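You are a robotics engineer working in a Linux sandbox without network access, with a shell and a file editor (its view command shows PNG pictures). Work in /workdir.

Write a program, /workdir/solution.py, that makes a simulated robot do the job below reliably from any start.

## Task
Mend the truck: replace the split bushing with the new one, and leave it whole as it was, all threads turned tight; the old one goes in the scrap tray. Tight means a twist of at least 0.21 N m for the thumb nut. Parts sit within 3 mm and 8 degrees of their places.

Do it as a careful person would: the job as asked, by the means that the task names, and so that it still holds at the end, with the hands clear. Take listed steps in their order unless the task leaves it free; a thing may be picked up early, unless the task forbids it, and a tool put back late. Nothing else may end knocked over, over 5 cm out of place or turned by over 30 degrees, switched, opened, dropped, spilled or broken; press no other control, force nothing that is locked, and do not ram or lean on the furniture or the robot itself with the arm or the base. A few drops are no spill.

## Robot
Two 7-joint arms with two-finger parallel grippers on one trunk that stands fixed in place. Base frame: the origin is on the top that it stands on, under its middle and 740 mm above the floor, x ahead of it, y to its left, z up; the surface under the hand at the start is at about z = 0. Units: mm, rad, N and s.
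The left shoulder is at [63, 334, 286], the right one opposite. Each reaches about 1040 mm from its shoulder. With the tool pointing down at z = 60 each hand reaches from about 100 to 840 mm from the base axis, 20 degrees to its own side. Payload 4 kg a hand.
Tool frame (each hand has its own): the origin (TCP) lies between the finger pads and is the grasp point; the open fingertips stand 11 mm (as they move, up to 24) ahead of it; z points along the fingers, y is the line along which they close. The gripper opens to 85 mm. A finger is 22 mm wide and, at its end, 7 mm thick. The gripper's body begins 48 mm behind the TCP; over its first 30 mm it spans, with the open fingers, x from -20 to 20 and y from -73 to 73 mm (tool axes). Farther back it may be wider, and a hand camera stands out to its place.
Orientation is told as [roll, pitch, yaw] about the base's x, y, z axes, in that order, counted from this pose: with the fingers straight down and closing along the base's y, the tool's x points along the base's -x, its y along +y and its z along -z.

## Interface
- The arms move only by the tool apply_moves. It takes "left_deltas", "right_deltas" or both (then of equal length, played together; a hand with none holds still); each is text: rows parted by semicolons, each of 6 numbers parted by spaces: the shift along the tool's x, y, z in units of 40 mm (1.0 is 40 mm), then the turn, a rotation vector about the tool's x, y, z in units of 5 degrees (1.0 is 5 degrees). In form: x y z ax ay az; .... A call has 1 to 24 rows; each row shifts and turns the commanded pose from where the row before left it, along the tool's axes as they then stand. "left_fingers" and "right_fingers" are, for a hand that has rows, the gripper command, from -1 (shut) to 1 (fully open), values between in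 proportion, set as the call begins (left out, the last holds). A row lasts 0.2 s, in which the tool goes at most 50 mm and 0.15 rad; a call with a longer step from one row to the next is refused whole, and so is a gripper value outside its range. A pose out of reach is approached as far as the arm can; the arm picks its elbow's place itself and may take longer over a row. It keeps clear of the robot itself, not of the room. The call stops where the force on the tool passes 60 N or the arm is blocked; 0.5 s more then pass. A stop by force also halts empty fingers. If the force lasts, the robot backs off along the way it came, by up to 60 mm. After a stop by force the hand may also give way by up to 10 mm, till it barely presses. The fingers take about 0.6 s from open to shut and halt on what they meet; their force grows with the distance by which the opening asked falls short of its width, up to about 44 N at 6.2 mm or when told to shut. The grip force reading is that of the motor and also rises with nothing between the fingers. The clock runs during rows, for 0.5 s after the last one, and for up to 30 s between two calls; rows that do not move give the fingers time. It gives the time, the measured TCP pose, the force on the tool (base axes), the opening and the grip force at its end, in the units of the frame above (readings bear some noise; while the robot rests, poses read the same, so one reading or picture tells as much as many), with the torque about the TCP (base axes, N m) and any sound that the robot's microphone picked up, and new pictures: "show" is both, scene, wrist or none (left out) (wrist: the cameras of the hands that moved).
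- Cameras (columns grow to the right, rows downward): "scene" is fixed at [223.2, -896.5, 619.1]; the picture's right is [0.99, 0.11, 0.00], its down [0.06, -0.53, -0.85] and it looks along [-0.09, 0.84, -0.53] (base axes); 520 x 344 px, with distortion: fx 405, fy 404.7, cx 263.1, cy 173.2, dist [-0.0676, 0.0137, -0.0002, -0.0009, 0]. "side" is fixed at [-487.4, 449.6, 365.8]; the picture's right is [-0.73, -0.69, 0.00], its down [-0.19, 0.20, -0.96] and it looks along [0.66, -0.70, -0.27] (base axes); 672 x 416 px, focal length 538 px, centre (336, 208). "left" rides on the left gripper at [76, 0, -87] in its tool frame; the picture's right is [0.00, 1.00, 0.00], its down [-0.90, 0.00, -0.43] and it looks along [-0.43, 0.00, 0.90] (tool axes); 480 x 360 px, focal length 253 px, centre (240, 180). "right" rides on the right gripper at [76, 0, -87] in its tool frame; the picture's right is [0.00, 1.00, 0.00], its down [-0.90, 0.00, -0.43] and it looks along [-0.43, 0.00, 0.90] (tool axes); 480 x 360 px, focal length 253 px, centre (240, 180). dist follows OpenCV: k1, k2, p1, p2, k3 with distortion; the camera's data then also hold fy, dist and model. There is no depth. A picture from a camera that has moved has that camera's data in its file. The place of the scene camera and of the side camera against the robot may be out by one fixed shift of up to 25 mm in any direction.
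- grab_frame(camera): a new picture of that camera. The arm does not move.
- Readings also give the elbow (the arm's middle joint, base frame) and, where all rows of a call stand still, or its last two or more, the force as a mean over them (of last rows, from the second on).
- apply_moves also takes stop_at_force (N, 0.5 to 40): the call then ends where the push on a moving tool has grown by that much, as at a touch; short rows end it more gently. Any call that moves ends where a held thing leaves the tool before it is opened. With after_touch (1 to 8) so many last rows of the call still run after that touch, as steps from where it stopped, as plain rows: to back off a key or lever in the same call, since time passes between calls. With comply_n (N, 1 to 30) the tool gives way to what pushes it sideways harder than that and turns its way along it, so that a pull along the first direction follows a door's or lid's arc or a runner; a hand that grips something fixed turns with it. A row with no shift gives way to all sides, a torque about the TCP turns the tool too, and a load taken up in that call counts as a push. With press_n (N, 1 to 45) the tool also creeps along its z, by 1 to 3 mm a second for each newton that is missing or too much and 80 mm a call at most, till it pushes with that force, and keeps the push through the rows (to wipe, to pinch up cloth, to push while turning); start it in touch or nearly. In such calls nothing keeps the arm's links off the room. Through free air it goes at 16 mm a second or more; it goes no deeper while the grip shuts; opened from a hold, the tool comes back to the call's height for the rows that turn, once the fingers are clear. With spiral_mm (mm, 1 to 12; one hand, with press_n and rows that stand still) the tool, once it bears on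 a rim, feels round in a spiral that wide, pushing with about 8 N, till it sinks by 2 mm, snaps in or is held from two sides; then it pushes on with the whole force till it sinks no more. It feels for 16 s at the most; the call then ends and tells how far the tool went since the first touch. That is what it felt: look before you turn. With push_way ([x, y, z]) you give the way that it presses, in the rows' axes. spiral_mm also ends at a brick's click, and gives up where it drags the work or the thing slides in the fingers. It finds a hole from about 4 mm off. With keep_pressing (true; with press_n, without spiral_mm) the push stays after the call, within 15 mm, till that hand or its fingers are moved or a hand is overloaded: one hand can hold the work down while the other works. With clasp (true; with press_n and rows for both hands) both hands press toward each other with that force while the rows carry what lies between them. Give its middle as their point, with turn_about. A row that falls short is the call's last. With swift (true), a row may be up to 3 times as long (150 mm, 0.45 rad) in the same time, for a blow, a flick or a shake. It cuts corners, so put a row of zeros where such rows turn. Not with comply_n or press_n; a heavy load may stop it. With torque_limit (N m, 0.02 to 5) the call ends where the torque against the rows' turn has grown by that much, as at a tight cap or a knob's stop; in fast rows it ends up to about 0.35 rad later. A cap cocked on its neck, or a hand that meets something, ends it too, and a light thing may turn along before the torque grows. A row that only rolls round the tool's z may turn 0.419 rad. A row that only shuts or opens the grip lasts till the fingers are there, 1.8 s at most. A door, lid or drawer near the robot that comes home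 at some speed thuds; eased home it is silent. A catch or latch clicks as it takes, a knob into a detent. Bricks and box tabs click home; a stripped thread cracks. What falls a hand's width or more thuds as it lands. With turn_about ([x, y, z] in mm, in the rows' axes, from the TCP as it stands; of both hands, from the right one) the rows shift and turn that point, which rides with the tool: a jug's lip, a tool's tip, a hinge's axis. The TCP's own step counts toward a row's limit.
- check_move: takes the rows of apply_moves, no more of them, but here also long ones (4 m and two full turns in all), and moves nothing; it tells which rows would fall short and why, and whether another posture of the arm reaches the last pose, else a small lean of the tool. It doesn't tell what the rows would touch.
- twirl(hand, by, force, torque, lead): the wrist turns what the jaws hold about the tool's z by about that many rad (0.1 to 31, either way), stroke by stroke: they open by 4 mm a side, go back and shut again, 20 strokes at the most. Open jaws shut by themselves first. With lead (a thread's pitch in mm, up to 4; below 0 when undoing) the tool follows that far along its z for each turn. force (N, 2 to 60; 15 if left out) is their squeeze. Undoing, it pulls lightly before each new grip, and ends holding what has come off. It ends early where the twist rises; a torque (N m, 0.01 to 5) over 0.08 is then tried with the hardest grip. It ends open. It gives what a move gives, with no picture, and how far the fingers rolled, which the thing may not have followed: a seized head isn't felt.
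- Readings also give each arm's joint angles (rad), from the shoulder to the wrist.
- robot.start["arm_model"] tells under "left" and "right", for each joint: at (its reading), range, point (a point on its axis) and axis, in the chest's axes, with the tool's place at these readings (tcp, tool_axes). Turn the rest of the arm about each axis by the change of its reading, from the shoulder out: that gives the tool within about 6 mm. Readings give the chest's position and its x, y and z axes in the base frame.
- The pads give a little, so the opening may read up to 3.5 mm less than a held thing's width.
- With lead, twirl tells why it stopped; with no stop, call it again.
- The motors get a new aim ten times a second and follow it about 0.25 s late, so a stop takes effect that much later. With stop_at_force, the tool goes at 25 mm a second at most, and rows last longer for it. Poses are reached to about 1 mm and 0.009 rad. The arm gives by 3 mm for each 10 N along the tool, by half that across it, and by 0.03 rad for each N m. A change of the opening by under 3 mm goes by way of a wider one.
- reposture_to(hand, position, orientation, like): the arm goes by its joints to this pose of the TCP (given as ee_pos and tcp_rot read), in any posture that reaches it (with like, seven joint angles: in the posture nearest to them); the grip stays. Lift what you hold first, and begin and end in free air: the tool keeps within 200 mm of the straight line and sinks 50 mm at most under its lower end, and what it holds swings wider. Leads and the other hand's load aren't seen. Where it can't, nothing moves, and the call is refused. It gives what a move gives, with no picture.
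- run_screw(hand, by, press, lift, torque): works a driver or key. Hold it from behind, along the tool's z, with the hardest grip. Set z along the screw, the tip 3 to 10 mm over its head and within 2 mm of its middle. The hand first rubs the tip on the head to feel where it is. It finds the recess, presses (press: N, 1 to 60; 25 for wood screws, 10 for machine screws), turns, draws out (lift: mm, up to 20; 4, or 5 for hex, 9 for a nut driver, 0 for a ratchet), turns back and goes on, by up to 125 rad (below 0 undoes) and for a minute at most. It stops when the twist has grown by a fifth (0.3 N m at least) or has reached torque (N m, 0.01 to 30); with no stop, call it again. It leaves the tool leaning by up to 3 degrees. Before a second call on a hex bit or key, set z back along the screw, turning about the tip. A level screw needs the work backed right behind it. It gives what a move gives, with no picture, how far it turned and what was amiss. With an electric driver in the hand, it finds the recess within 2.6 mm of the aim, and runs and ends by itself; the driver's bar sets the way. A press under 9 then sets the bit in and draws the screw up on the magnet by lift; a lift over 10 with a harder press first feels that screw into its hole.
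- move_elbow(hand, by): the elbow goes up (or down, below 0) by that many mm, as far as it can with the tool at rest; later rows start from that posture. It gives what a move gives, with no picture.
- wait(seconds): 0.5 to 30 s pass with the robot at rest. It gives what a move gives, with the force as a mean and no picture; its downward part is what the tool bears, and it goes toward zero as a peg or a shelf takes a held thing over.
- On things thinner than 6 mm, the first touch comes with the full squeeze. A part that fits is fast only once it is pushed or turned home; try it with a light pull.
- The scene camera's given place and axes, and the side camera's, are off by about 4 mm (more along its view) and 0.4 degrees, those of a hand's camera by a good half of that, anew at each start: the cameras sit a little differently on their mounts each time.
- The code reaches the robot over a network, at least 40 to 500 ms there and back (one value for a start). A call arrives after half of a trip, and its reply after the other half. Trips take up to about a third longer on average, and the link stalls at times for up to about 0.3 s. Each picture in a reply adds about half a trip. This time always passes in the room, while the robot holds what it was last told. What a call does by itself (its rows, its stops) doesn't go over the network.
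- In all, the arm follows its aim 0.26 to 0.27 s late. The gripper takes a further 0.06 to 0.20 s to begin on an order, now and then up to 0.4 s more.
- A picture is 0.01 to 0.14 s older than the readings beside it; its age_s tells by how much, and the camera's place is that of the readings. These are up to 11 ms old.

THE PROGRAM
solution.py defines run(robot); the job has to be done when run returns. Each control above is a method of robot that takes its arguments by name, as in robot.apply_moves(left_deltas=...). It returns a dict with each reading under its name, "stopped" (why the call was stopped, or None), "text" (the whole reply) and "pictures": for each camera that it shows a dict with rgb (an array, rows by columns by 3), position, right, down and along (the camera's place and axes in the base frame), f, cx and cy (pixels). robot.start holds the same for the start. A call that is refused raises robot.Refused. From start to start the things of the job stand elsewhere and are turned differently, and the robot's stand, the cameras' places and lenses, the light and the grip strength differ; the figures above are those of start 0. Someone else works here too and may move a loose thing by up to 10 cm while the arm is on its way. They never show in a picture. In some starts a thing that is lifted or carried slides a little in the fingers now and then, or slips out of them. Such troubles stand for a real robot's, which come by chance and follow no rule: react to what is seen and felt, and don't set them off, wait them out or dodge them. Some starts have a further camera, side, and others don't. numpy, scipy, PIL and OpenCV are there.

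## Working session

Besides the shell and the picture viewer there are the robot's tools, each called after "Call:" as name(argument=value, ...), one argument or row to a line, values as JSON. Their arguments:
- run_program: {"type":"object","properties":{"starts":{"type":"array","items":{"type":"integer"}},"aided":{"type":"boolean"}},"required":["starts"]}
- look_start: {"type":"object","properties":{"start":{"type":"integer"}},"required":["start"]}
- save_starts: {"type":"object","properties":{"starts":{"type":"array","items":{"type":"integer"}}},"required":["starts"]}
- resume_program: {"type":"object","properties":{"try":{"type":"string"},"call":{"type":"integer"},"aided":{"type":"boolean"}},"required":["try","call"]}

Start 0 reads:
time: 0.0
left_ee_pos: [540.3, -57.8, 305.4]
left_tcp_rot: [0.0, 0.0, 0.0]
left_ft_force: [0.0, 0.0, 0.2]
left_torque: [0.01, -0.05, -0.01]
left_width: 85.0
left_gripper_force: 0.1
left_joint angles: [0.599, 0.829, -0.271, 0.623, 0.199, 1.705, 2.386]
left_elbow: [319.5, 161.7, 568.2]
right_ee_pos: [414.3, -474.5, 356.1]
right_tcp_rot: [0.0, 0.0, 0.0]
right_ft_force: [0.6, 1.0, -0.3]
right_torque: [0.01, -0.03, -0.02]
right_width: 85.2
right_gripper_force: 0.0
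right_joint angles: [0.354, 0.213, 0.942, 1.538, -0.173, 1.478, -2.548]
right_elbow: [152.0, -303.1, 694.5]
chest position: [-0.1, 0.0, 286.0]
chest axes: [[1.0, 0.0, 0.0], [0.0, 1.0, 0.0], [0.0, 0.0, 1.0]]
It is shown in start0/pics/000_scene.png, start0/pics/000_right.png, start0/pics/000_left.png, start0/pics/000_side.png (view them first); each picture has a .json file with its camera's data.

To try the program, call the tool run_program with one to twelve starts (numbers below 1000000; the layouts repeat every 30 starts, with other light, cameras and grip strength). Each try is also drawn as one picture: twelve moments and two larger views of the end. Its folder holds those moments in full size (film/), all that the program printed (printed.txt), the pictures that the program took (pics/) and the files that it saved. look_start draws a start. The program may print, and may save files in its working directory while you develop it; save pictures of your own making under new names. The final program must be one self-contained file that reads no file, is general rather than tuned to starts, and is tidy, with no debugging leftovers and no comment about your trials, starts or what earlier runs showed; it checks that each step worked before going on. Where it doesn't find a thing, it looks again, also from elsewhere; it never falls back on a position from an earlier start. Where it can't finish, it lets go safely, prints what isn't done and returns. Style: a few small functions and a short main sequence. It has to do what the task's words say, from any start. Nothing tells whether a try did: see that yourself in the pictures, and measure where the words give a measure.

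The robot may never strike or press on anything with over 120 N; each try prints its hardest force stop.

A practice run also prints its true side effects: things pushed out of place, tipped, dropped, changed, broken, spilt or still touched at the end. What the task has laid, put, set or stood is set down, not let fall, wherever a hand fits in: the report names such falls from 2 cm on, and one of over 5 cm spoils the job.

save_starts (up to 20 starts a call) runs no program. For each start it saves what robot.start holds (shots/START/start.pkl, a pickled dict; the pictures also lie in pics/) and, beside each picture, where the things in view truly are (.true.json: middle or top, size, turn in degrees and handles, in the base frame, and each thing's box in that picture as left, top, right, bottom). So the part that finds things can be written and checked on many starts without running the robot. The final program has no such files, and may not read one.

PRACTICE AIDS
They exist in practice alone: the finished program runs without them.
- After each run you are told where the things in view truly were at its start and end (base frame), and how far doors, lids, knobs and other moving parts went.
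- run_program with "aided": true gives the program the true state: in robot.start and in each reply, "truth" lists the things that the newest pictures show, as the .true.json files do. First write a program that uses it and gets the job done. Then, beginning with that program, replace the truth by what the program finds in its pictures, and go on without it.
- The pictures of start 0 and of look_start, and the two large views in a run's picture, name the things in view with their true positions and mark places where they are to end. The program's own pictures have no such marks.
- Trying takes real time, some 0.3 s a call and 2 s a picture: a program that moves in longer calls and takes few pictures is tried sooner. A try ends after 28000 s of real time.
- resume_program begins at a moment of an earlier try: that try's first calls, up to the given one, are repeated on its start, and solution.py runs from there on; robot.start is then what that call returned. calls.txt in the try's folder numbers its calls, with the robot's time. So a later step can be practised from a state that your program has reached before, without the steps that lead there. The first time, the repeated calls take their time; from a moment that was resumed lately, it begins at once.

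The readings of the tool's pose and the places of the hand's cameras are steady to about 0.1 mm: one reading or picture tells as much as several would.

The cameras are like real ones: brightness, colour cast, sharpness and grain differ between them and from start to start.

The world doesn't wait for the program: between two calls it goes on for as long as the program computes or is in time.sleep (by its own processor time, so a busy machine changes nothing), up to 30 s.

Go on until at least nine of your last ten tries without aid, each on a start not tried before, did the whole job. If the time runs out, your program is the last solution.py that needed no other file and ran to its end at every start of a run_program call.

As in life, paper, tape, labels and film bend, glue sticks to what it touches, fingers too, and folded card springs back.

```bash
cd /workdir; ls -laR . | head -50; cat start0/pics/*.json; nproc; free -g; python3 -V
```

```text
.:
total 16
drwxr-xr-x  4 agent agent 4096 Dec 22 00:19 .
drwxr-xr-x 22 root  root  4096 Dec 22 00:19 ..
drwxr-xr-x  2 agent agent 4096 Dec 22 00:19 pics
drwxr-xr-x  3 agent agent 4096 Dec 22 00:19 start0

./pics:
total 8
drwxr-xr-x 2 agent agent 4096 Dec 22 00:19 .
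drwxr-xr-x 4 agent agent 4096 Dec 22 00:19 ..

./start0:
total 12
drwxr-xr-x 3 agent agent 4096 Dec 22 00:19 .
drwxr-xr-x 4 agent agent 4096 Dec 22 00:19 ..
drwxr-xr-x 2 agent agent 4096 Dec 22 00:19 pics

./start0/pics:
total 1024
drwxr-xr-x 2 agent agent   4096 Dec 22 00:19 .
drwxr-xr-x 3 agent agent   4096 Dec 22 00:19 ..
-rw-r--r-- 1 agent agent    191 Jan  1  1970 000_left.json
-rw-r--r-- 1 agent agent 214662 Jan  1  1970 000_left.png
-rw-r--r-- 1 agent agent    192 Jan  1  1970 000_right.json
-rw-r--r-- 1 agent agent 189897 Jan  1  1970 000_right.png
-rw-r--r-- 1 agent agent    275 Jan  1  1970 000_scene.json
-rw-r--r-- 1 agent agent 248004 Jan  1  1970 000_scene.png
-rw-r--r-- 1 agent agent    196 Jan  1  1970 000_side.json
-rw-r--r-- 1 agent agent 362890 Jan  1  1970 000_side.png
{"position": [464.7, -57.7, 392.2], "right": [-0.001, 1.0, 0.0002], "down": [0.9024, 0.0008, 0.4311], "along": [0.4311, 0.0006, -0.9024], "f": 253.4, "cx": 240.0, "cy": 180.0, "age_s": 0.041}{"position": [339.2, -474.4, 443.1], "right": [-0.0009, 1.0, -0.0001], "down": [0.9024, 0.0008, 0.431], "along": [0.431, 0.0004, -0.9024], "f": 253.4, "cx": 240.0, "cy": 180.0, "age_s": 0.021}{"position": [223.2, -896.5, 619.1], "right": [0.9939, 0.1106, 0.0], "down": [0.0587, -0.5278, -0.8473], "along": [-0.0937, 0.8421, -0.5311], "f": 405.0, "cx": 263.1, "cy": 173.2, "fy": 404.7, "dist": [-0.0676, 0.0137, -0.0002, -0.0009, 0], "model": "radial", "age_s": 0.083}{"position": [-487.4, 449.6, 365.8], "right": [-0.7256, -0.6881, 0.0], "down": [-0.1851, 0.1952, -0.9631], "along": [0.6627, -0.6989, -0.269], "f": 537.5, "cx": 336.0, "cy": 208.0, "age_s": 0.119}2
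               total        used        free      shared  buff/cache   available
Mem:               3           0           3           0           0           3
Swap:              0           0           0
Python 3.13.15
```

View /workdir/start0/pics/000_scene.png

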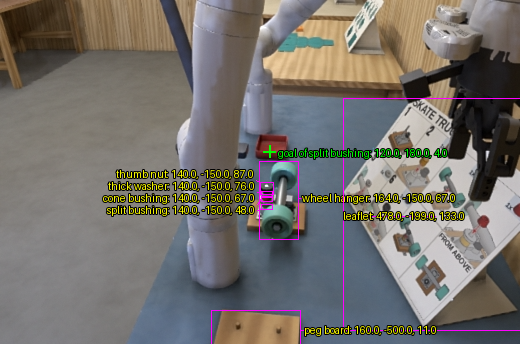

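View /workdir/start0/pics/000_right.png

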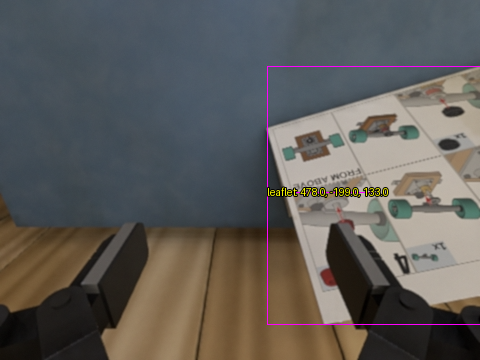

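View /workdir/start0/pics/000_left.png

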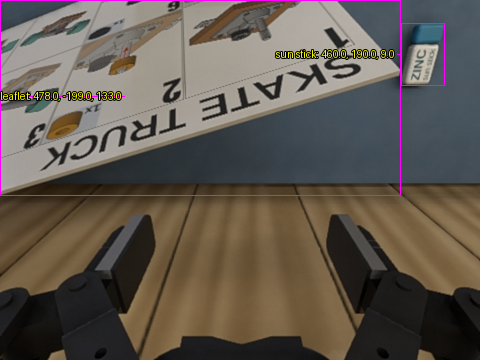

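View /workdir/start0/pics/000_side.png

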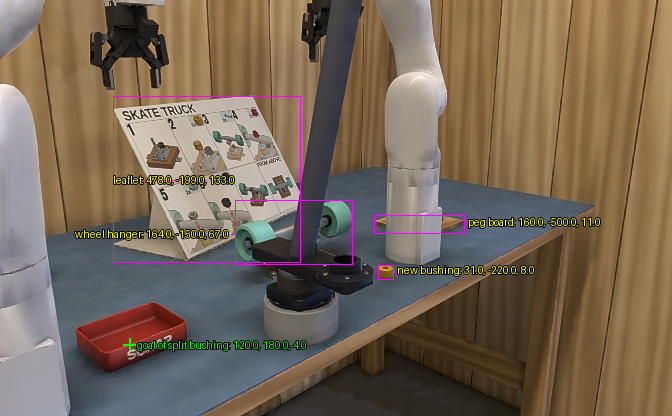

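Call:
save_starts(
  starts=[0,1,2,3,4,5,6,7,8,9,10,11,12,13,14,15,16,17,18,19],
)

```text
shots/0: start.pkl, pics/000_scene.true.json, pics/000_right.true.json, pics/000_left.true.json, pics/000_side.true.json
shots/1: start.pkl, pics/000_scene.true.json, pics/000_right.true.json, pics/000_left.true.json, pics/000_side.true.json
shots/2: start.pkl, pics/000_scene.true.json, pics/000_right.true.json, pics/000_left.true.json, pics/000_side.true.json
shots/3: start.pkl, pics/000_scene.true.json, pics/000_right.true.json, pics/000_left.true.json, pics/000_side.true.json
shots/4: start.pkl, pics/000_scene.true.json, pics/000_right.true.json, pics/000_left.true.json, pics/000_side.true.json
shots/5: start.pkl, pics/000_scene.true.json, pics/000_right.true.json, pics/000_left.true.json, pics/000_side.true.json
shots/6: start.pkl, pics/000_scene.true.json, pics/000_right.true.json, pics/000_left.true.json, pics/000_side.true.json
shots/7: start.pkl, pics/000_scene.true.json, pics/000_right.true.json, pics/000_left.true.json, pics/000_side.true.json
shots/8: start.pkl, pics/000_scene.true.json, pics/000_right.true.json, pics/000_left.true.json, pics/000_side.true.json
shots/9: start.pkl, pics/000_scene.true.json, pics/000_right.true.json, pics/000_left.true.json, pics/000_side.true.json
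shots/10: start.pkl, pics/000_scene.true.json, pics/000_right.true.json, pics/000_left.true.json, pics/000_side.true.json
shots/11: start.pkl, pics/000_scene.true.json, pics/000_right.true.json, pics/000_left.true.json, pics/000_side.true.json
shots/12: start.pkl, pics/000_scene.true.json, pics/000_right.true.json, pics/000_left.true.json, pics/000_side.true.json
shots/13: start.pkl, pics/000_scene.true.json, pics/000_right.true.json, pics/000_left.true.json, pics/000_side.true.json
shots/14: start.pkl, pics/000_scene.true.json, pics/000_right.true.json, pics/000_left.true.json, pics/000_side.true.json
shots/15: start.pkl, pics/000_scene.true.json, pics/000_right.true.json, pics/000_left.true.json, pics/000_side.true.json
shots/16: start.pkl, pics/000_scene.true.json, pics/000_right.true.json, pics/000_left.true.json, pics/000_side.true.json
shots/17: start.pkl, pics/000_scene.true.json, pics/000_right.true.json, pics/000_left.true.json, pics/000_side.true.json
shots/18: start.pkl, pics/000_scene.true.json, pics/000_right.true.json, pics/000_left.true.json, pics/000_side.true.json
shots/19: start.pkl, pics/000_scene.true.json, pics/000_right.true.json, pics/000_left.true.json, pics/000_side.true.json
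```

Call:
look_start(
  start=1,
)

```text
time: 0.0
left_ee_pos: [540.7, -53.2, 315.5]
left_tcp_rot: [0.0, 0.0, 0.0]
left_ft_force: [0.4, 0.1, 0.4]
left_torque: [0.01, -0.01, 0.02]
left_width: 85.2
left_gripper_force: 0.1
left_joint angles: [0.689, 0.806, 0.065, 0.609, -0.047, 1.726, 2.489]
left_elbow: [300.0, 140.3, 575.4]
right_ee_pos: [416.5, -626.7, 280.6]
right_tcp_rot: [0.0, 0.0, 0.0]
right_ft_force: [-1.0, 0.3, -0.5]
right_torque: [-0.02, -0.01, -0.04]
right_width: 85.3
right_gripper_force: 0.1
right_joint angles: [-0.559, 0.391, 0.206, 1.456, -0.082, 1.302, -2.37]
right_elbow: [194.2, -421.5, 676.4]
chest position: [-0.1, -0.0, 285.7]
chest axes: [[1.0, 0.0004, 0.0], [-0.0004, 1.0, 0.0], [0.0, 0.0, 1.0]]
pictures: runs/002_start1/pics/000_scene.png, runs/002_start1/pics/000_right.png, runs/002_start1/pics/000_left.png, runs/002_start1/pics/000_side.png
```

```bash
cd /workdir; cat shots/0/pics/000_scene.true.json; echo; cat shots/0/pics/000_side.true.json; echo; python3 -c "
import pickle
s=pickle.load(open('shots/0/start.pkl','rb'))
for k,v in s.items():
    if k=='pictures':
        for c,p in v.items(): print(c,{a:(b if a!='rgb' else b.shape) for a,b in p.items()})
    else: print(repr(k),v)
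"
```

```text
{"time_s": 0.0, "things": [{"name": "new bushing", "centre": [31.0, -220.0, 8.0], "size": [25.0, 24.0, 15.0], "yaw": 78.0, "tilt": 0, "foot_top_z": [0.0, 15.0]}, {"name": "wheel hanger", "centre": [164.0, -150.0, 67.0], "size": [222.0, 83.0, 66.0], "yaw": -90.0, "tilt": 0, "foot_top_z": [34.0, 99.0], "box": [259, 161, 298, 239]}, {"name": "cone bushing", "centre": [140.0, -150.0, 67.0], "size": [25.0, 24.0, 12.0], "yaw": -90.0, "tilt": 0, "foot_top_z": [61.0, 73.0], "box": [261, 196, 272, 201]}, {"name": "thick washer", "centre": [140.0, -150.0, 76.0], "size": [27.0, 26.0, 6.0], "yaw": -90.0, "tilt": 0, "foot_top_z": [73.0, 79.0], "box": [261, 191, 272, 197]}, {"name": "thumb nut", "centre": [140.0, -150.0, 87.0], "size": [30.0, 29.0, 16.0], "yaw": -90.0, "tilt": 0, "foot_top_z": [79.0, 95.0], "box": [260, 182, 273, 194]}, {"name": "split bushing", "centre": [140.0, -150.0, 48.0], "size": [25.0, 24.0, 15.0], "yaw": -90.0, "tilt": 0, "foot_top_z": [40.0, 55.0], "box": [261, 204, 272, 209]}, {"name": "truck scrap", "top": [120.0, 180.0, 4.0], "size": [104.0, 84.0], "yaw": -90.0}, {"name": "leaflet", "centre": [478.0, -199.0, 133.0], "size": [420.0, 193.0, 265.0], "yaw": -73.0, "tilt": 0, "foot_top_z": [0.0, 265.0], "box": [343, 98, 528, 330]}, {"name": "sun stick", "centre": [460.0, 190.0, 9.0], "size": [74.0, 34.0, 18.0], "yaw": -179.0, "tilt": 0, "foot_top_z": [0.0, 18.0]}, {"name": "peg board", "centre": [160.0, -500.0, 11.0], "size": [140.0, 140.0, 21.0], "yaw": -90.0, "tilt": 0, "foot_top_z": [0.0, 21.0], "box": [211, 310, 300, 353]}]}
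{"time_s": 0.0, "things": [{"name": "new bushing", "centre": [31.0, -220.0, 8.0], "size": [25.0, 24.0, 15.0], "yaw": 78.0, "tilt": 0, "foot_top_z": [0.0, 15.0], "box": [378, 265, 393, 279]}, {"name": "wheel hanger", "centre": [164.0, -150.0, 67.0], "size": [222.0, 83.0, 66.0], "yaw": -90.0, "tilt": 0, "foot_top_z": [34.0, 99.0], "box": [235, 200, 352, 264]}, {"name": "cone bushing", "centre": [140.0, -150.0, 67.0], "size": [25.0, 24.0, 12.0], "yaw": -90.0, "tilt": 0, "foot_top_z": [61.0, 73.0]}, {"name": "thick washer", "centre": [140.0, -150.0, 76.0], "size": [27.0, 26.0, 6.0], "yaw": -90.0, "tilt": 0, "foot_top_z": [73.0, 79.0]}, {"name": "thumb nut", "centre": [140.0, -150.0, 87.0], "size": [30.0, 29.0, 16.0], "yaw": -90.0, "tilt": 0, "foot_top_z": [79.0, 95.0]}, {"name": "split bushing", "centre": [140.0, -150.0, 48.0], "size": [25.0, 24.0, 15.0], "yaw": -90.0, "tilt": 0, "foot_top_z": [40.0, 55.0]}, {"name": "truck scrap", "top": [120.0, 180.0, 4.0], "size": [104.0, 84.0], "yaw": -90.0}, {"name": "leaflet", "centre": [478.0, -199.0, 133.0], "size": [420.0, 193.0, 265.0], "yaw": -73.0, "tilt": 0, "foot_top_z": [0.0, 265.0], "box": [113, 96, 300, 262]}, {"name": "sun stick", "centre": [460.0, 190.0, 9.0], "size": [74.0, 34.0, 18.0], "yaw": -179.0, "tilt": 0, "foot_top_z": [0.0, 18.0]}, {"name": "peg board", "centre": [160.0, -500.0, 11.0], "size": [140.0, 140.0, 21.0], "yaw": -90.0, "tilt": 0, "foot_top_z": [0.0, 21.0], "box": [374, 215, 464, 233]}]}
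'stopped' None
'text' time: 0.0
left_ee_pos: [540.3, -57.8, 305.4]
left_tcp_rot: [0.0, 0.0, 0.0]
left_ft_force: [0.0, 0.0, 0.2]
left_torque: [0.01, -0.05, -0.01]
left_width: 85.0
left_gripper_force: 0.1
left_joint angles: [0.599, 0.829, -0.271, 0.623, 0.199, 1.705, 2.386]
left_elbow: [319.5, 161.7, 568.2]
right_ee_pos: [414.3, -474.5, 356.1]
right_tcp_rot: [0.0, 0.0, 0.0]
right_ft_force: [0.6, 1.0, -0.3]
right_torque: [0.01, -0.03, -0.02]
right_width: 85.2
right_gripper_force: 0.0
right_joint angles: [0.354, 0.213, 0.942, 1.538, -0.173, 1.478, -2.548]
right_elbow: [152.0, -303.1, 694.5]
chest position: [-0.1, 0.0, 286.0]
chest axes: [[1.0, 0.0, 0.0], [0.0, 1.0, 0.0], [0.0, 0.0, 1.0]]
'time' 0.0
'left_ee_pos' [540.3, -57.8, 305.4]
'left_tcp_rot' [0.0, 0.0, 0.0]
'left_ft_force' [0.0, 0.0, 0.2]
'left_torque' [0.01, -0.05, -0.01]
'left_width' 85.0
'left_gripper_force' 0.1
'left_joint angles' [0.599, 0.829, -0.271, 0.623, 0.199, 1.705, 2.386]
'left_elbow' [319.5, 161.7, 568.2]
'right_ee_pos' [414.3, -474.5, 356.1]
'right_tcp_rot' [0.0, 0.0, 0.0]
'right_ft_force' [0.6, 1.0, -0.3]
'right_torque' [0.01, -0.03, -0.02]
'right_width' 85.2
'right_gripper_force' 0.0
'right_joint angles' [0.354, 0.213, 0.942, 1.538, -0.173, 1.478, -2.548]
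'right_elbow' [152.0, -303.1, 694.5]
'chest position' [-0.1, 0.0, 286.0]
'chest axes' [[1.0, 0.0, 0.0], [0.0, 1.0, 0.0], [0.0, 0.0, 1.0]]
scene {'position': array([ 223.2, -896.5,  619.1]), 'right': array([0.9939, 0.1106, 0.    ]), 'down': array([ 0.0587, -0.5278, -0.8473]), 'along': array([-0.0937,  0.8421, -0.5311]), 'f': 405.0, 'cx': 263.1, 'cy': 173.2, 'fy': 404.7, 'dist': array([-0.0676,  0.0137, -0.0002, -0.0009,  0.    ]), 'model': 'radial', 'age_s': 0.083, 'rgb': (344, 520, 3)}
right {'position': array([ 339.2, -474.4,  443.1]), 'right': array([-9.e-04,  1.e+00, -1.e-04]), 'down': array([9.024e-01, 8.000e-04, 4.310e-01]), 'along': array([ 4.310e-01,  4.000e-04, -9.024e-01]), 'f': 253.4, 'cx': 240.0, 'cy': 180.0, 'age_s': 0.021, 'rgb': (360, 480, 3)}
left {'position': array([464.7, -57.7, 392.2]), 'right': array([-1.e-03,  1.e+00,  2.e-04]), 'down': array([9.024e-01, 8.000e-04, 4.311e-01]), 'along': array([ 4.311e-01,  6.000e-04, -9.024e-01]), 'f': 253.4, 'cx': 240.0, 'cy': 180.0, 'age_s': 0.041, 'rgb': (360, 480, 3)}
side {'position': array([-487.4,  449.6,  365.8]), 'right': array([-0.7256, -0.6881,  0.    ]), 'down': array([-0.1851,  0.1952, -0.9631]), 'along': array([ 0.6627, -0.6989, -0.269 ]), 'f': 537.5, 'cx': 336.0, 'cy': 208.0, 'age_s': 0.119, 'rgb': (416, 672, 3)}
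'arm_model' {'left': {'at': [0.59882, 0.82851, -0.26983, 0.62256, 0.19949, 1.70606, 2.38517], 'range': [[-3.05433, 3.05433], [-2.19911, 2.19911], [-3.05433, 3.05433], [0.03491, 2.53073], [-3.05433, 3.05433], [-2.04204, 2.04204], [-3.05433, 3.05433]], 'point': [[60.0, 330.0, -128.3], [63.0, 334.4, 0.0], [194.7, 252.3, 142.2], [318.3, 160.5, 285.7], [464.1, 14.3, 315.1], [540.4, -57.8, 329.4], [540.3, -58.0, 161.9]], 'axis': [[0.0, 0.0, -1.0], [0.5637, 0.826, 0.0], [0.6087, -0.4154, 0.6759], [0.6921, 0.6945, -0.1965], [0.7207, -0.68, 0.135], [0.6863, 0.7273, -0.0001], [0.0001, -0.0002, -1.0]], 'slides': [False, False, False, False, False, False, False], 'tcp': [540.3, -58.0, 19.9], 'tool_axes': [[-1.0, 0.0, -0.0001], [0.0, 1.0, -0.0002], [0.0001, -0.0002, -1.0]]}, 'right': {'at': [0.35413, 0.21345, 0.94195, 1.53833, -0.17279, 1.47742, -2.54853], 'range': [[-3.05433, 3.05433], [-2.19911, 2.19911], [-3.05433, 3.05433], [0.03491, 2.53073], [-3.05433, 3.05433], [-2.04204, 2.04204], [-3.05433, 3.05433]], 'point': [[60.0, -330.0, -128.3], [61.9, -335.0, 0.0], [105.9, -325.6, 205.6], [151.1, -304.9, 410.2], [326.6, -415.6, 389.7], [414.2, -474.4, 379.9], [414.3, -474.3, 212.4]], 'axis': [[0.0, 0.0, 1.0], [-0.3468, 0.9379, 0.0], [-0.1986, -0.0734, -0.9773], [0.5373, 0.8258, -0.1713], [-0.8257, 0.5564, 0.0928], [0.5589, 0.8293, -0.0001], [-0.0002, 0.0003, 1.0]], 'slides': [False, False, False, False, False, False, False], 'tcp': [414.3, -474.3, 70.4], 'tool_axes': [[-1.0, -0.0001, -0.0002], [-0.0001, 1.0, -0.0003], [0.0002, -0.0003, -1.0]]}}
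```

Call:
save_starts(
  starts=[20,21,22,23,24,25,26,27,28,29],
)

```text
shots/20: start.pkl, pics/000_scene.true.json, pics/000_right.true.json, pics/000_left.true.json, pics/000_side.true.json
shots/21: start.pkl, pics/000_scene.true.json, pics/000_right.true.json, pics/000_left.true.json, pics/000_side.true.json
shots/22: start.pkl, pics/000_scene.true.json, pics/000_right.true.json, pics/000_left.true.json, pics/000_side.true.json
shots/23: start.pkl, pics/000_scene.true.json, pics/000_right.true.json, pics/000_left.true.json, pics/000_side.true.json
shots/24: start.pkl, pics/000_scene.true.json, pics/000_right.true.json, pics/000_left.true.json, pics/000_side.true.json
shots/25: start.pkl, pics/000_scene.true.json, pics/000_right.true.json, pics/000_left.true.json, pics/000_side.true.json
shots/26: start.pkl, pics/000_scene.true.json, pics/000_right.true.json, pics/000_left.true.json, pics/000_side.true.json
shots/27: start.pkl, pics/000_scene.true.json, pics/000_right.true.json, pics/000_left.true.json, pics/000_side.true.json
shots/28: start.pkl, pics/000_scene.true.json, pics/000_right.true.json, pics/000_left.true.json, pics/000_side.true.json
shots/29: start.pkl, pics/000_scene.true.json, pics/000_right.true.json, pics/000_left.true.json, pics/000_side.true.json
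```

```bash
cd /workdir; python3 -c "
import pickle,json
for i in range(30):
    s=pickle.load(open(f'shots/{i}/start.pkl','rb'))
    t=json.load(open(f'shots/{i}/pics/000_scene.true.json'))['things']
    print(i, list(s['pictures']), 'L',s['left_ee_pos'],s['left_tcp_rot'],'R',s['right_ee_pos'],s['right_tcp_rot'], s['pictures']['scene']['position'], s['chest position'])
    print('    ', '; '.join(f\"{x['name']} {[int(v) for v in x.get('centre',x.get('top'))]} {x['yaw']:.0f}\" for x in t if x['name'] not in ('cone bushing','thick washer')))
"
```

```text
0 ['scene', 'right', 'left', 'side'] L [540.3, -57.8, 305.4] [0.0, 0.0, 0.0] R [414.3, -474.5, 356.1] [0.0, 0.0, 0.0] [ 223.2 -896.5  619.1] [-0.1, 0.0, 286.0]
     new bushing [31, -220, 8] 78; wheel hanger [164, -150, 67] -90; thumb nut [140, -150, 87] -90; split bushing [140, -150, 48] -90; truck scrap [120, 180, 4] -90; leaflet [478, -199, 133] -73; sun stick [460, 190, 9] -179; peg board [160, -500, 11] -90
1 ['scene', 'right', 'left', 'side'] L [540.7, -53.2, 315.5] [0.0, 0.0, 0.0] R [416.5, -626.7, 280.6] [0.0, 0.0, 0.0] [-344.5  463.3  528.8] [-0.1, -0.0, 285.7]
     new bushing [257, -289, 8] -90; wheel hanger [164, -150, 67] -90; thumb nut [140, -150, 87] -90; split bushing [140, -150, 48] -90; truck scrap [120, 180, 4] -90; leaflet [462, -243, 133] -86; peg board [160, -500, 11] -90; sun stick [460, 190, 9] -179
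2 ['scene', 'right', 'left', 'side'] L [456.8, -53.0, 362.6] [0.0, 0.0, 0.0] R [371.0, -489.2, 354.4] [0.0, 0.0, 0.0] [ 265.5 -835.6  689.5] [0.0, -0.1, 285.7]
     new bushing [290, -262, 8] 157; wheel hanger [164, -150, 67] -90; thumb nut [140, -150, 87] -90; split bushing [140, -150, 48] -90; truck scrap [120, 180, 4] -90; leaflet [475, -262, 133] -74; peg board [160, -500, 11] -90; sun stick [460, 190, 9] -179
3 ['scene', 'right', 'left', 'side'] L [459.2, -21.0, 369.4] [0.0, 0.0, 0.0] R [395.6, -613.4, 329.1] [0.0, 0.0, 0.0] [  247.9 -1344.6   856. ] [-0.2, 0.1, 285.8]
     new bushing [422, -604, 18] 107; wheel hanger [293, -344, 67] -45; thumb nut [276, -361, 87] -45; split bushing [276, -361, 48] -45; truck scrap [28, -141, 4] -45; leaflet [453, -138, 133] -59; peg board [407, -597, 11] -44; sun stick [262, 106, 9] -134
4 ['scene', 'right', 'left', 'side'] L [456.5, -54.9, 387.5] [0.0, 0.0, 0.0] R [369.4, -506.4, 383.6] [0.0, 0.0, 0.0] [  354.8 -1215.7   377.7] [-0.1, 0.0, 285.8]
     new bushing [507, -648, 18] 177; wheel hanger [293, -344, 67] -45; thumb nut [276, -361, 87] -45; split bushing [276, -361, 48] -45; leaflet [411, -156, 133] -51; peg board [506, -682, 11] -80
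5 ['scene', 'right', 'left', 'side'] L [455.6, -62.5, 382.5] [0.0, 0.0, 0.0] R [419.6, -466.1, 317.2] [0.0, -0.001, 0.0] [-335.9  -21.5  719.8] [0.0, 0.1, 285.8]
     new bushing [398, -257, 8] 34; wheel hanger [293, -344, 67] -45; thumb nut [276, -361, 87] -45; split bushing [276, -361, 48] -45; truck scrap [28, -141, 4] -45; leaflet [523, -157, 133] -39; peg board [537, -594, 11] -45
6 ['scene', 'right', 'left', 'side'] L [540.3, -56.8, 307.0] [0.0, 0.0, 0.0] R [410.3, -474.1, 360.5] [0.0, 0.0, 0.0] [  260.5 -1053.9   615.7] [0.0, -0.0, 285.8]
     new bushing [412, -555, 8] 170; wheel hanger [293, -344, 67] -45; thumb nut [276, -361, 87] -45; split bushing [276, -361, 48] -45; truck scrap [28, -141, 4] -45; leaflet [538, -54, 133] -46; peg board [537, -594, 11] -45; sun stick [262, 106, 9] -134
7 ['scene', 'right', 'left', 'side'] L [543.0, -15.3, 284.6] [0.0, 0.0, 0.0] R [460.0, -595.1, 281.6] [0.0, 0.0, 0.0] [  519.9 -1096.2   338.1] [-0.1, 0.1, 285.7]
     new bushing [393, -313, 8] -118; wheel hanger [293, -344, 67] -45; thumb nut [276, -361, 87] -45; split bushing [276, -361, 48] -45; truck scrap [28, -141, 4] -45; peg board [537, -594, 11] -45; leaflet [528, -229, 133] -38; sun stick [262, 106, 9] -134
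8 ['scene', 'right', 'left', 'side'] L [458.8, -34.2, 387.5] [0.0, 0.0, 0.0] R [413.6, -516.7, 353.6] [0.0, 0.0, 0.0] [-280.7   71.3  678.1] [0.0, -0.0, 285.7]
     new bushing [671, -582, 18] -107; wheel hanger [363, -414, 67] -45; thumb nut [346, -431, 87] -45; split bushing [346, -431, 48] -45; truck scrap [99, -212, 4] -45; leaflet [529, -226, 133] -63; sun stick [332, 35, 9] -134; peg board [675, -584, 11] -15
9 ['scene', 'right', 'left', 'side'] L [543.1, -10.2, 307.5] [0.0, 0.0, 0.0] R [417.5, -467.7, 370.6] [0.0, 0.0, 0.0] [  457.8 -1123.1   497.3] [-0.0, 0.1, 285.8]
     new bushing [404, -565, 8] 103; wheel hanger [293, -344, 67] -45; thumb nut [276, -361, 87] -45; split bushing [276, -361, 48] -45; truck scrap [28, -141, 4] -45; leaflet [589, -226, 133] -38; peg board [537, -594, 11] -45; sun stick [262, 106, 9] -134
10 ['scene', 'right', 'left', 'side'] L [459.3, -20.5, 369.3] [0.0, 0.0, 0.0] R [419.7, -634.2, 315.3] [0.0, 0.0, 0.0] [ 908.  -529.8  753. ] [0.2, 0.3, 286.0]
     new bushing [451, -450, 8] 178; wheel hanger [293, -344, 67] -45; thumb nut [276, -361, 87] -45; split bushing [276, -361, 48] -45; truck scrap [28, -141, 4] -45; leaflet [455, -149, 133] -48; peg board [537, -594, 11] -45; sun stick [262, 106, 9] -134
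11 ['scene', 'right', 'left', 'side'] L [452.9, -79.3, 340.0] [0.0, 0.0, 0.0] R [416.0, -627.3, 330.6] [0.0, 0.0, 0.0] [-456.3  -17.3  540.6] [0.1, 0.1, 285.8]
     new bushing [466, -375, 8] -59; wheel hanger [293, -344, 67] -45; thumb nut [276, -361, 87] -45; split bushing [276, -361, 48] -45; truck scrap [28, -141, 4] -45; leaflet [401, -113, 133] -47; peg board [537, -594, 11] -45; sun stick [262, 106, 9] -134
12 ['scene', 'right', 'left', 'side'] L [454.7, -69.1, 387.8] [-0.002, -0.002, 0.0] R [435.5, -613.5, 294.1] [0.0, 0.0, 0.0] [ -47.7  441.4 1008.9] [-0.2, -0.2, 285.8]
     new bushing [390, -525, 8] 167; wheel hanger [328, -379, 67] -45; thumb nut [311, -396, 87] -45; split bushing [311, -396, 48] -45; truck scrap [64, -177, 4] -45; peg board [573, -629, 11] -45; leaflet [524, -280, 133] -42; sun stick [297, 71, 9] -134
13 ['scene', 'right', 'left', 'side'] L [543.2, -19.0, 313.2] [0.0, 0.0, 0.0] R [417.9, -505.7, 325.5] [-0.002, -0.002, 0.0] [-116.9  298.8  761.5] [-0.0, -0.0, 285.8]
     new bushing [402, -551, 8] -90; wheel hanger [293, -344, 67] -45; thumb nut [276, -361, 87] -45; split bushing [276, -361, 48] -45; truck scrap [28, -141, 4] -45; leaflet [541, -155, 133] -48; peg board [537, -594, 11] -45; sun stick [262, 106, 9] -134
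14 ['scene', 'right', 'left', 'side'] L [540.7, -53.4, 311.3] [0.0, 0.0, 0.0] R [474.7, -489.0, 305.6] [0.0, -0.002, 0.0] [  387.  -1415.2   790.2] [0.1, -0.1, 286.0]
     new bushing [501, -612, 18] -57; wheel hanger [363, -414, 67] -45; thumb nut [346, -431, 87] -45; split bushing [346, -431, 48] -45; truck scrap [99, -212, 4] -45; leaflet [559, -229, 133] -53; peg board [460, -643, 11] -29; sun stick [332, 35, 9] -134
15 ['scene', 'right', 'left', 'side'] L [455.7, -62.0, 364.4] [-0.002, -0.002, 0.0] R [456.6, -508.8, 342.8] [-0.002, -0.002, 0.0] [  398.3 -1378.    634.4] [0.1, -0.1, 285.8]
     new bushing [445, -431, 8] 104; wheel hanger [293, -344, 67] -45; thumb nut [276, -361, 87] -45; split bushing [276, -361, 48] -45; truck scrap [28, -141, 4] -45; leaflet [445, -123, 133] -48; peg board [537, -594, 11] -45; sun stick [262, 106, 9] -134
16 ['scene', 'right', 'left', 'side'] L [540.3, -56.9, 295.6] [0.0, 0.0, 0.0] R [408.0, -435.8, 353.4] [0.0, -0.002, 0.0] [ 499.2 -933.7  719.8] [0.0, -0.0, 285.9]
     new bushing [569, -433, 18] -15; wheel hanger [293, -344, 67] -45; thumb nut [276, -361, 87] -45; split bushing [276, -361, 48] -45; truck scrap [28, -141, 4] -45; leaflet [389, -139, 133] -45; peg board [611, -499, 11] -24; sun stick [262, 106, 9] -134
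17 ['scene', 'right', 'left', 'side'] L [453.1, -77.5, 363.6] [0.0, 0.0, 0.0] R [461.4, -552.2, 295.3] [0.0, 0.0, 0.0] [  573.7 -1057.    511.7] [0.0, -0.0, 285.7]
     new bushing [437, -526, 8] -138; wheel hanger [293, -344, 67] -45; thumb nut [276, -361, 87] -45; split bushing [276, -361, 48] -45; truck scrap [28, -141, 4] -45; leaflet [512, -123, 133] -29; peg board [537, -594, 11] -45; sun stick [262, 106, 9] -134
18 ['scene', 'right', 'left', 'side'] L [459.8, -4.0, 387.9] [-0.002, -0.002, 0.0] R [434.8, -609.2, 279.9] [0.0, 0.0, 0.0] [  410.1 -1247.    886.9] [-0.0, 0.0, 285.9]
     new bushing [434, -452, 8] -147; wheel hanger [293, -344, 67] -45; thumb nut [276, -361, 87] -45; split bushing [276, -361, 48] -45; peg board [537, -594, 11] -45; leaflet [464, -140, 133] -36; sun stick [262, 106, 9] -134
19 ['scene', 'right', 'left', 'side'] L [539.3, -65.0, 287.1] [0.0, 0.0, 0.0] R [403.6, -479.9, 339.6] [0.0, 0.0, 0.0] [-232.2  152.6  770.3] [-0.0, 0.0, 285.8]
     new bushing [407, -621, 18] -113; wheel hanger [293, -344, 67] -45; thumb nut [276, -361, 87] -45; split bushing [276, -361, 48] -45; truck scrap [28, -141, 4] -45; leaflet [578, -190, 133] -60; peg board [407, -631, 11] -51; sun stick [262, 106, 9] -134
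20 ['scene', 'right', 'left', 'side'] L [543.3, -0.9, 299.8] [0.0, 0.0, 0.0] R [403.8, -491.2, 290.7] [0.0, 0.0, 0.0] [-316.9  824.8  788.4] [0.1, 0.0, 286.0]
     new bushing [263, -175, 8] -157; wheel hanger [164, -150, 67] -90; thumb nut [140, -150, 87] -90; split bushing [140, -150, 48] -90; truck scrap [120, 180, 4] -90; leaflet [445, -265, 133] -90; sun stick [460, 190, 9] -179; peg board [160, -500, 11] -90
21 ['scene', 'right', 'left', 'side'] L [454.0, -73.1, 361.5] [0.0, 0.0, 0.0] R [485.1, -551.3, 297.6] [0.001, 0.0, 0.0] [-367.1  645.  1031.3] [0.3, -0.1, 285.7]
     new bushing [190, -355, 8] 15; wheel hanger [164, -150, 67] -90; thumb nut [140, -150, 87] -90; truck scrap [120, 180, 4] -90; leaflet [466, -223, 133] -78; sun stick [460, 190, 9] -179; peg board [160, -500, 11] -90
22 ['scene', 'right', 'left', 'side'] L [458.6, -36.2, 387.5] [0.0, 0.0, 0.0] R [463.2, -549.0, 316.9] [0.0, 0.0, 0.0] [-207.   528.4  700. ] [0.0, 0.0, 285.8]
     new bushing [211, -436, 18] 8; wheel hanger [164, -150, 67] -90; thumb nut [140, -150, 87] -90; truck scrap [120, 180, 4] -90; leaflet [489, -159, 133] -93; peg board [196, -502, 11] -99; sun stick [460, 190, 9] -179
23 ['scene', 'right', 'left', 'side'] L [459.6, -17.0, 387.9] [-0.002, -0.002, 0.0] R [385.2, -494.5, 340.1] [0.0, 0.0, 0.0] [ 629.3 -946.8  712.3] [0.1, -0.2, 285.6]
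     new bushing [379, -547, 8] -90; wheel hanger [363, -414, 67] -45; thumb nut [346, -431, 87] -45; split bushing [346, -431, 48] -45; truck scrap [99, -212, 4] -45; leaflet [600, -295, 133] -33; sun stick [332, 35, 9] -134; peg board [608, -665, 11] -45
24 ['scene', 'right', 'left', 'side'] L [543.4, -5.9, 294.4] [0.0, 0.0, 0.0] R [467.0, -600.2, 293.8] [-0.002, 0.0, -0.002] [  580.2 -1097.6   365.7] [0.0, 0.2, 285.8]
     new bushing [356, -525, 8] -68; wheel hanger [293, -344, 67] -45; thumb nut [276, -361, 87] -45; split bushing [276, -361, 48] -45; truck scrap [28, -141, 4] -45; leaflet [555, -175, 133] -36; peg board [537, -594, 11] -45; sun stick [262, 106, 9] -134
25 ['scene', 'right', 'left', 'side'] L [543.0, -24.6, 318.4] [0.0, 0.0, 0.0] R [417.0, -605.2, 299.3] [0.0, 0.0, 0.0] [-387.6  222.3  377.3] [0.1, 0.1, 285.8]
     new bushing [435, -553, 8] -26; wheel hanger [328, -379, 67] -45; thumb nut [311, -396, 87] -45; split bushing [311, -396, 48] -45; truck scrap [64, -177, 4] -45; leaflet [510, -138, 133] -54; peg board [573, -629, 11] -45; sun stick [297, 71, 9] -134
26 ['scene', 'right', 'left', 'side'] L [541.5, -43.5, 304.0] [0.0, 0.0, 0.0] R [418.9, -448.9, 375.7] [0.0, -0.002, 0.0] [-749.8  181.6  576.5] [0.0, -0.0, 285.7]
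     new bushing [490, -725, 8] -26; wheel hanger [328, -379, 67] -45; thumb nut [311, -396, 87] -45; split bushing [311, -396, 48] -45; truck scrap [64, -177, 4] -45; leaflet [529, -225, 133] -61; sun stick [297, 71, 9] -134; peg board [573, -629, 11] -45
27 ['scene', 'right', 'left', 'side'] L [452.8, -80.2, 289.2] [0.0, 0.0, 0.0] R [395.5, -486.8, 332.4] [0.0, 0.0, 0.0] [ 615.4 -827.4  595. ] [0.1, -0.1, 285.7]
     new bushing [460, -322, 8] -157; wheel hanger [293, -344, 67] -45; thumb nut [276, -361, 87] -45; split bushing [276, -361, 48] -45; truck scrap [28, -141, 4] -45; leaflet [489, -108, 133] -40; peg board [537, -594, 11] -45; sun stick [262, 106, 9] -134
28 ['scene', 'right', 'left', 'side'] L [541.3, -47.6, 288.4] [0.0, 0.0, 0.0] R [401.2, -593.2, 355.0] [0.0, 0.0, 0.0] [ 10.8 411.9 906.4] [-0.1, 0.1, 285.9]
     new bushing [26, -144, 8] 157; wheel hanger [164, -150, 67] -90; thumb nut [140, -150, 87] -90; split bushing [140, -150, 48] -90; truck scrap [120, 180, 4] -90; leaflet [500, -224, 133] -103; sun stick [460, 190, 9] -179; peg board [160, -500, 11] -90
29 ['scene', 'right', 'left', 'side'] L [541.8, -38.1, 310.0] [0.0, 0.0, 0.0] R [463.6, -501.4, 285.5] [0.0, -0.001, 0.0] [  539.  -1018.7   520.4] [0.1, 0.1, 285.8]
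     new bushing [365, -525, 8] -67; wheel hanger [293, -344, 67] -45; thumb nut [276, -361, 87] -45; split bushing [276, -361, 48] -45; truck scrap [28, -141, 4] -45; leaflet [383, -123, 133] -47; peg board [537, -594, 11] -45; sun stick [262, 106, 9] -134
```

```bash
cd /workdir; mkdir -p viz; python3 -c "
import pickle,numpy as np
from PIL import Image, ImageDraw
for cam in ['scene','side']:
  for k in range(0,30,15):
    ims=[]
    for i in range(k,k+15):
        s=pickle.load(open(f'shots/{i}/start.pkl','rb'))
        if cam in s['pictures']:
            im=Image.fromarray(s['pictures'][cam]['rgb']).resize((520,344))
        else: im=Image.new('RGB',(520,344))
        ImageDraw.Draw(im).text((5,5),str(i),fill=(255,255,0))
        ims.append(np.array(im))
    Image.fromarray(np.vstack([np.hstack(ims[r*3:r*3+3]) for r in range(5)])).save(f'viz/{cam}{k}.png')
"
```

```text
(no output)
```

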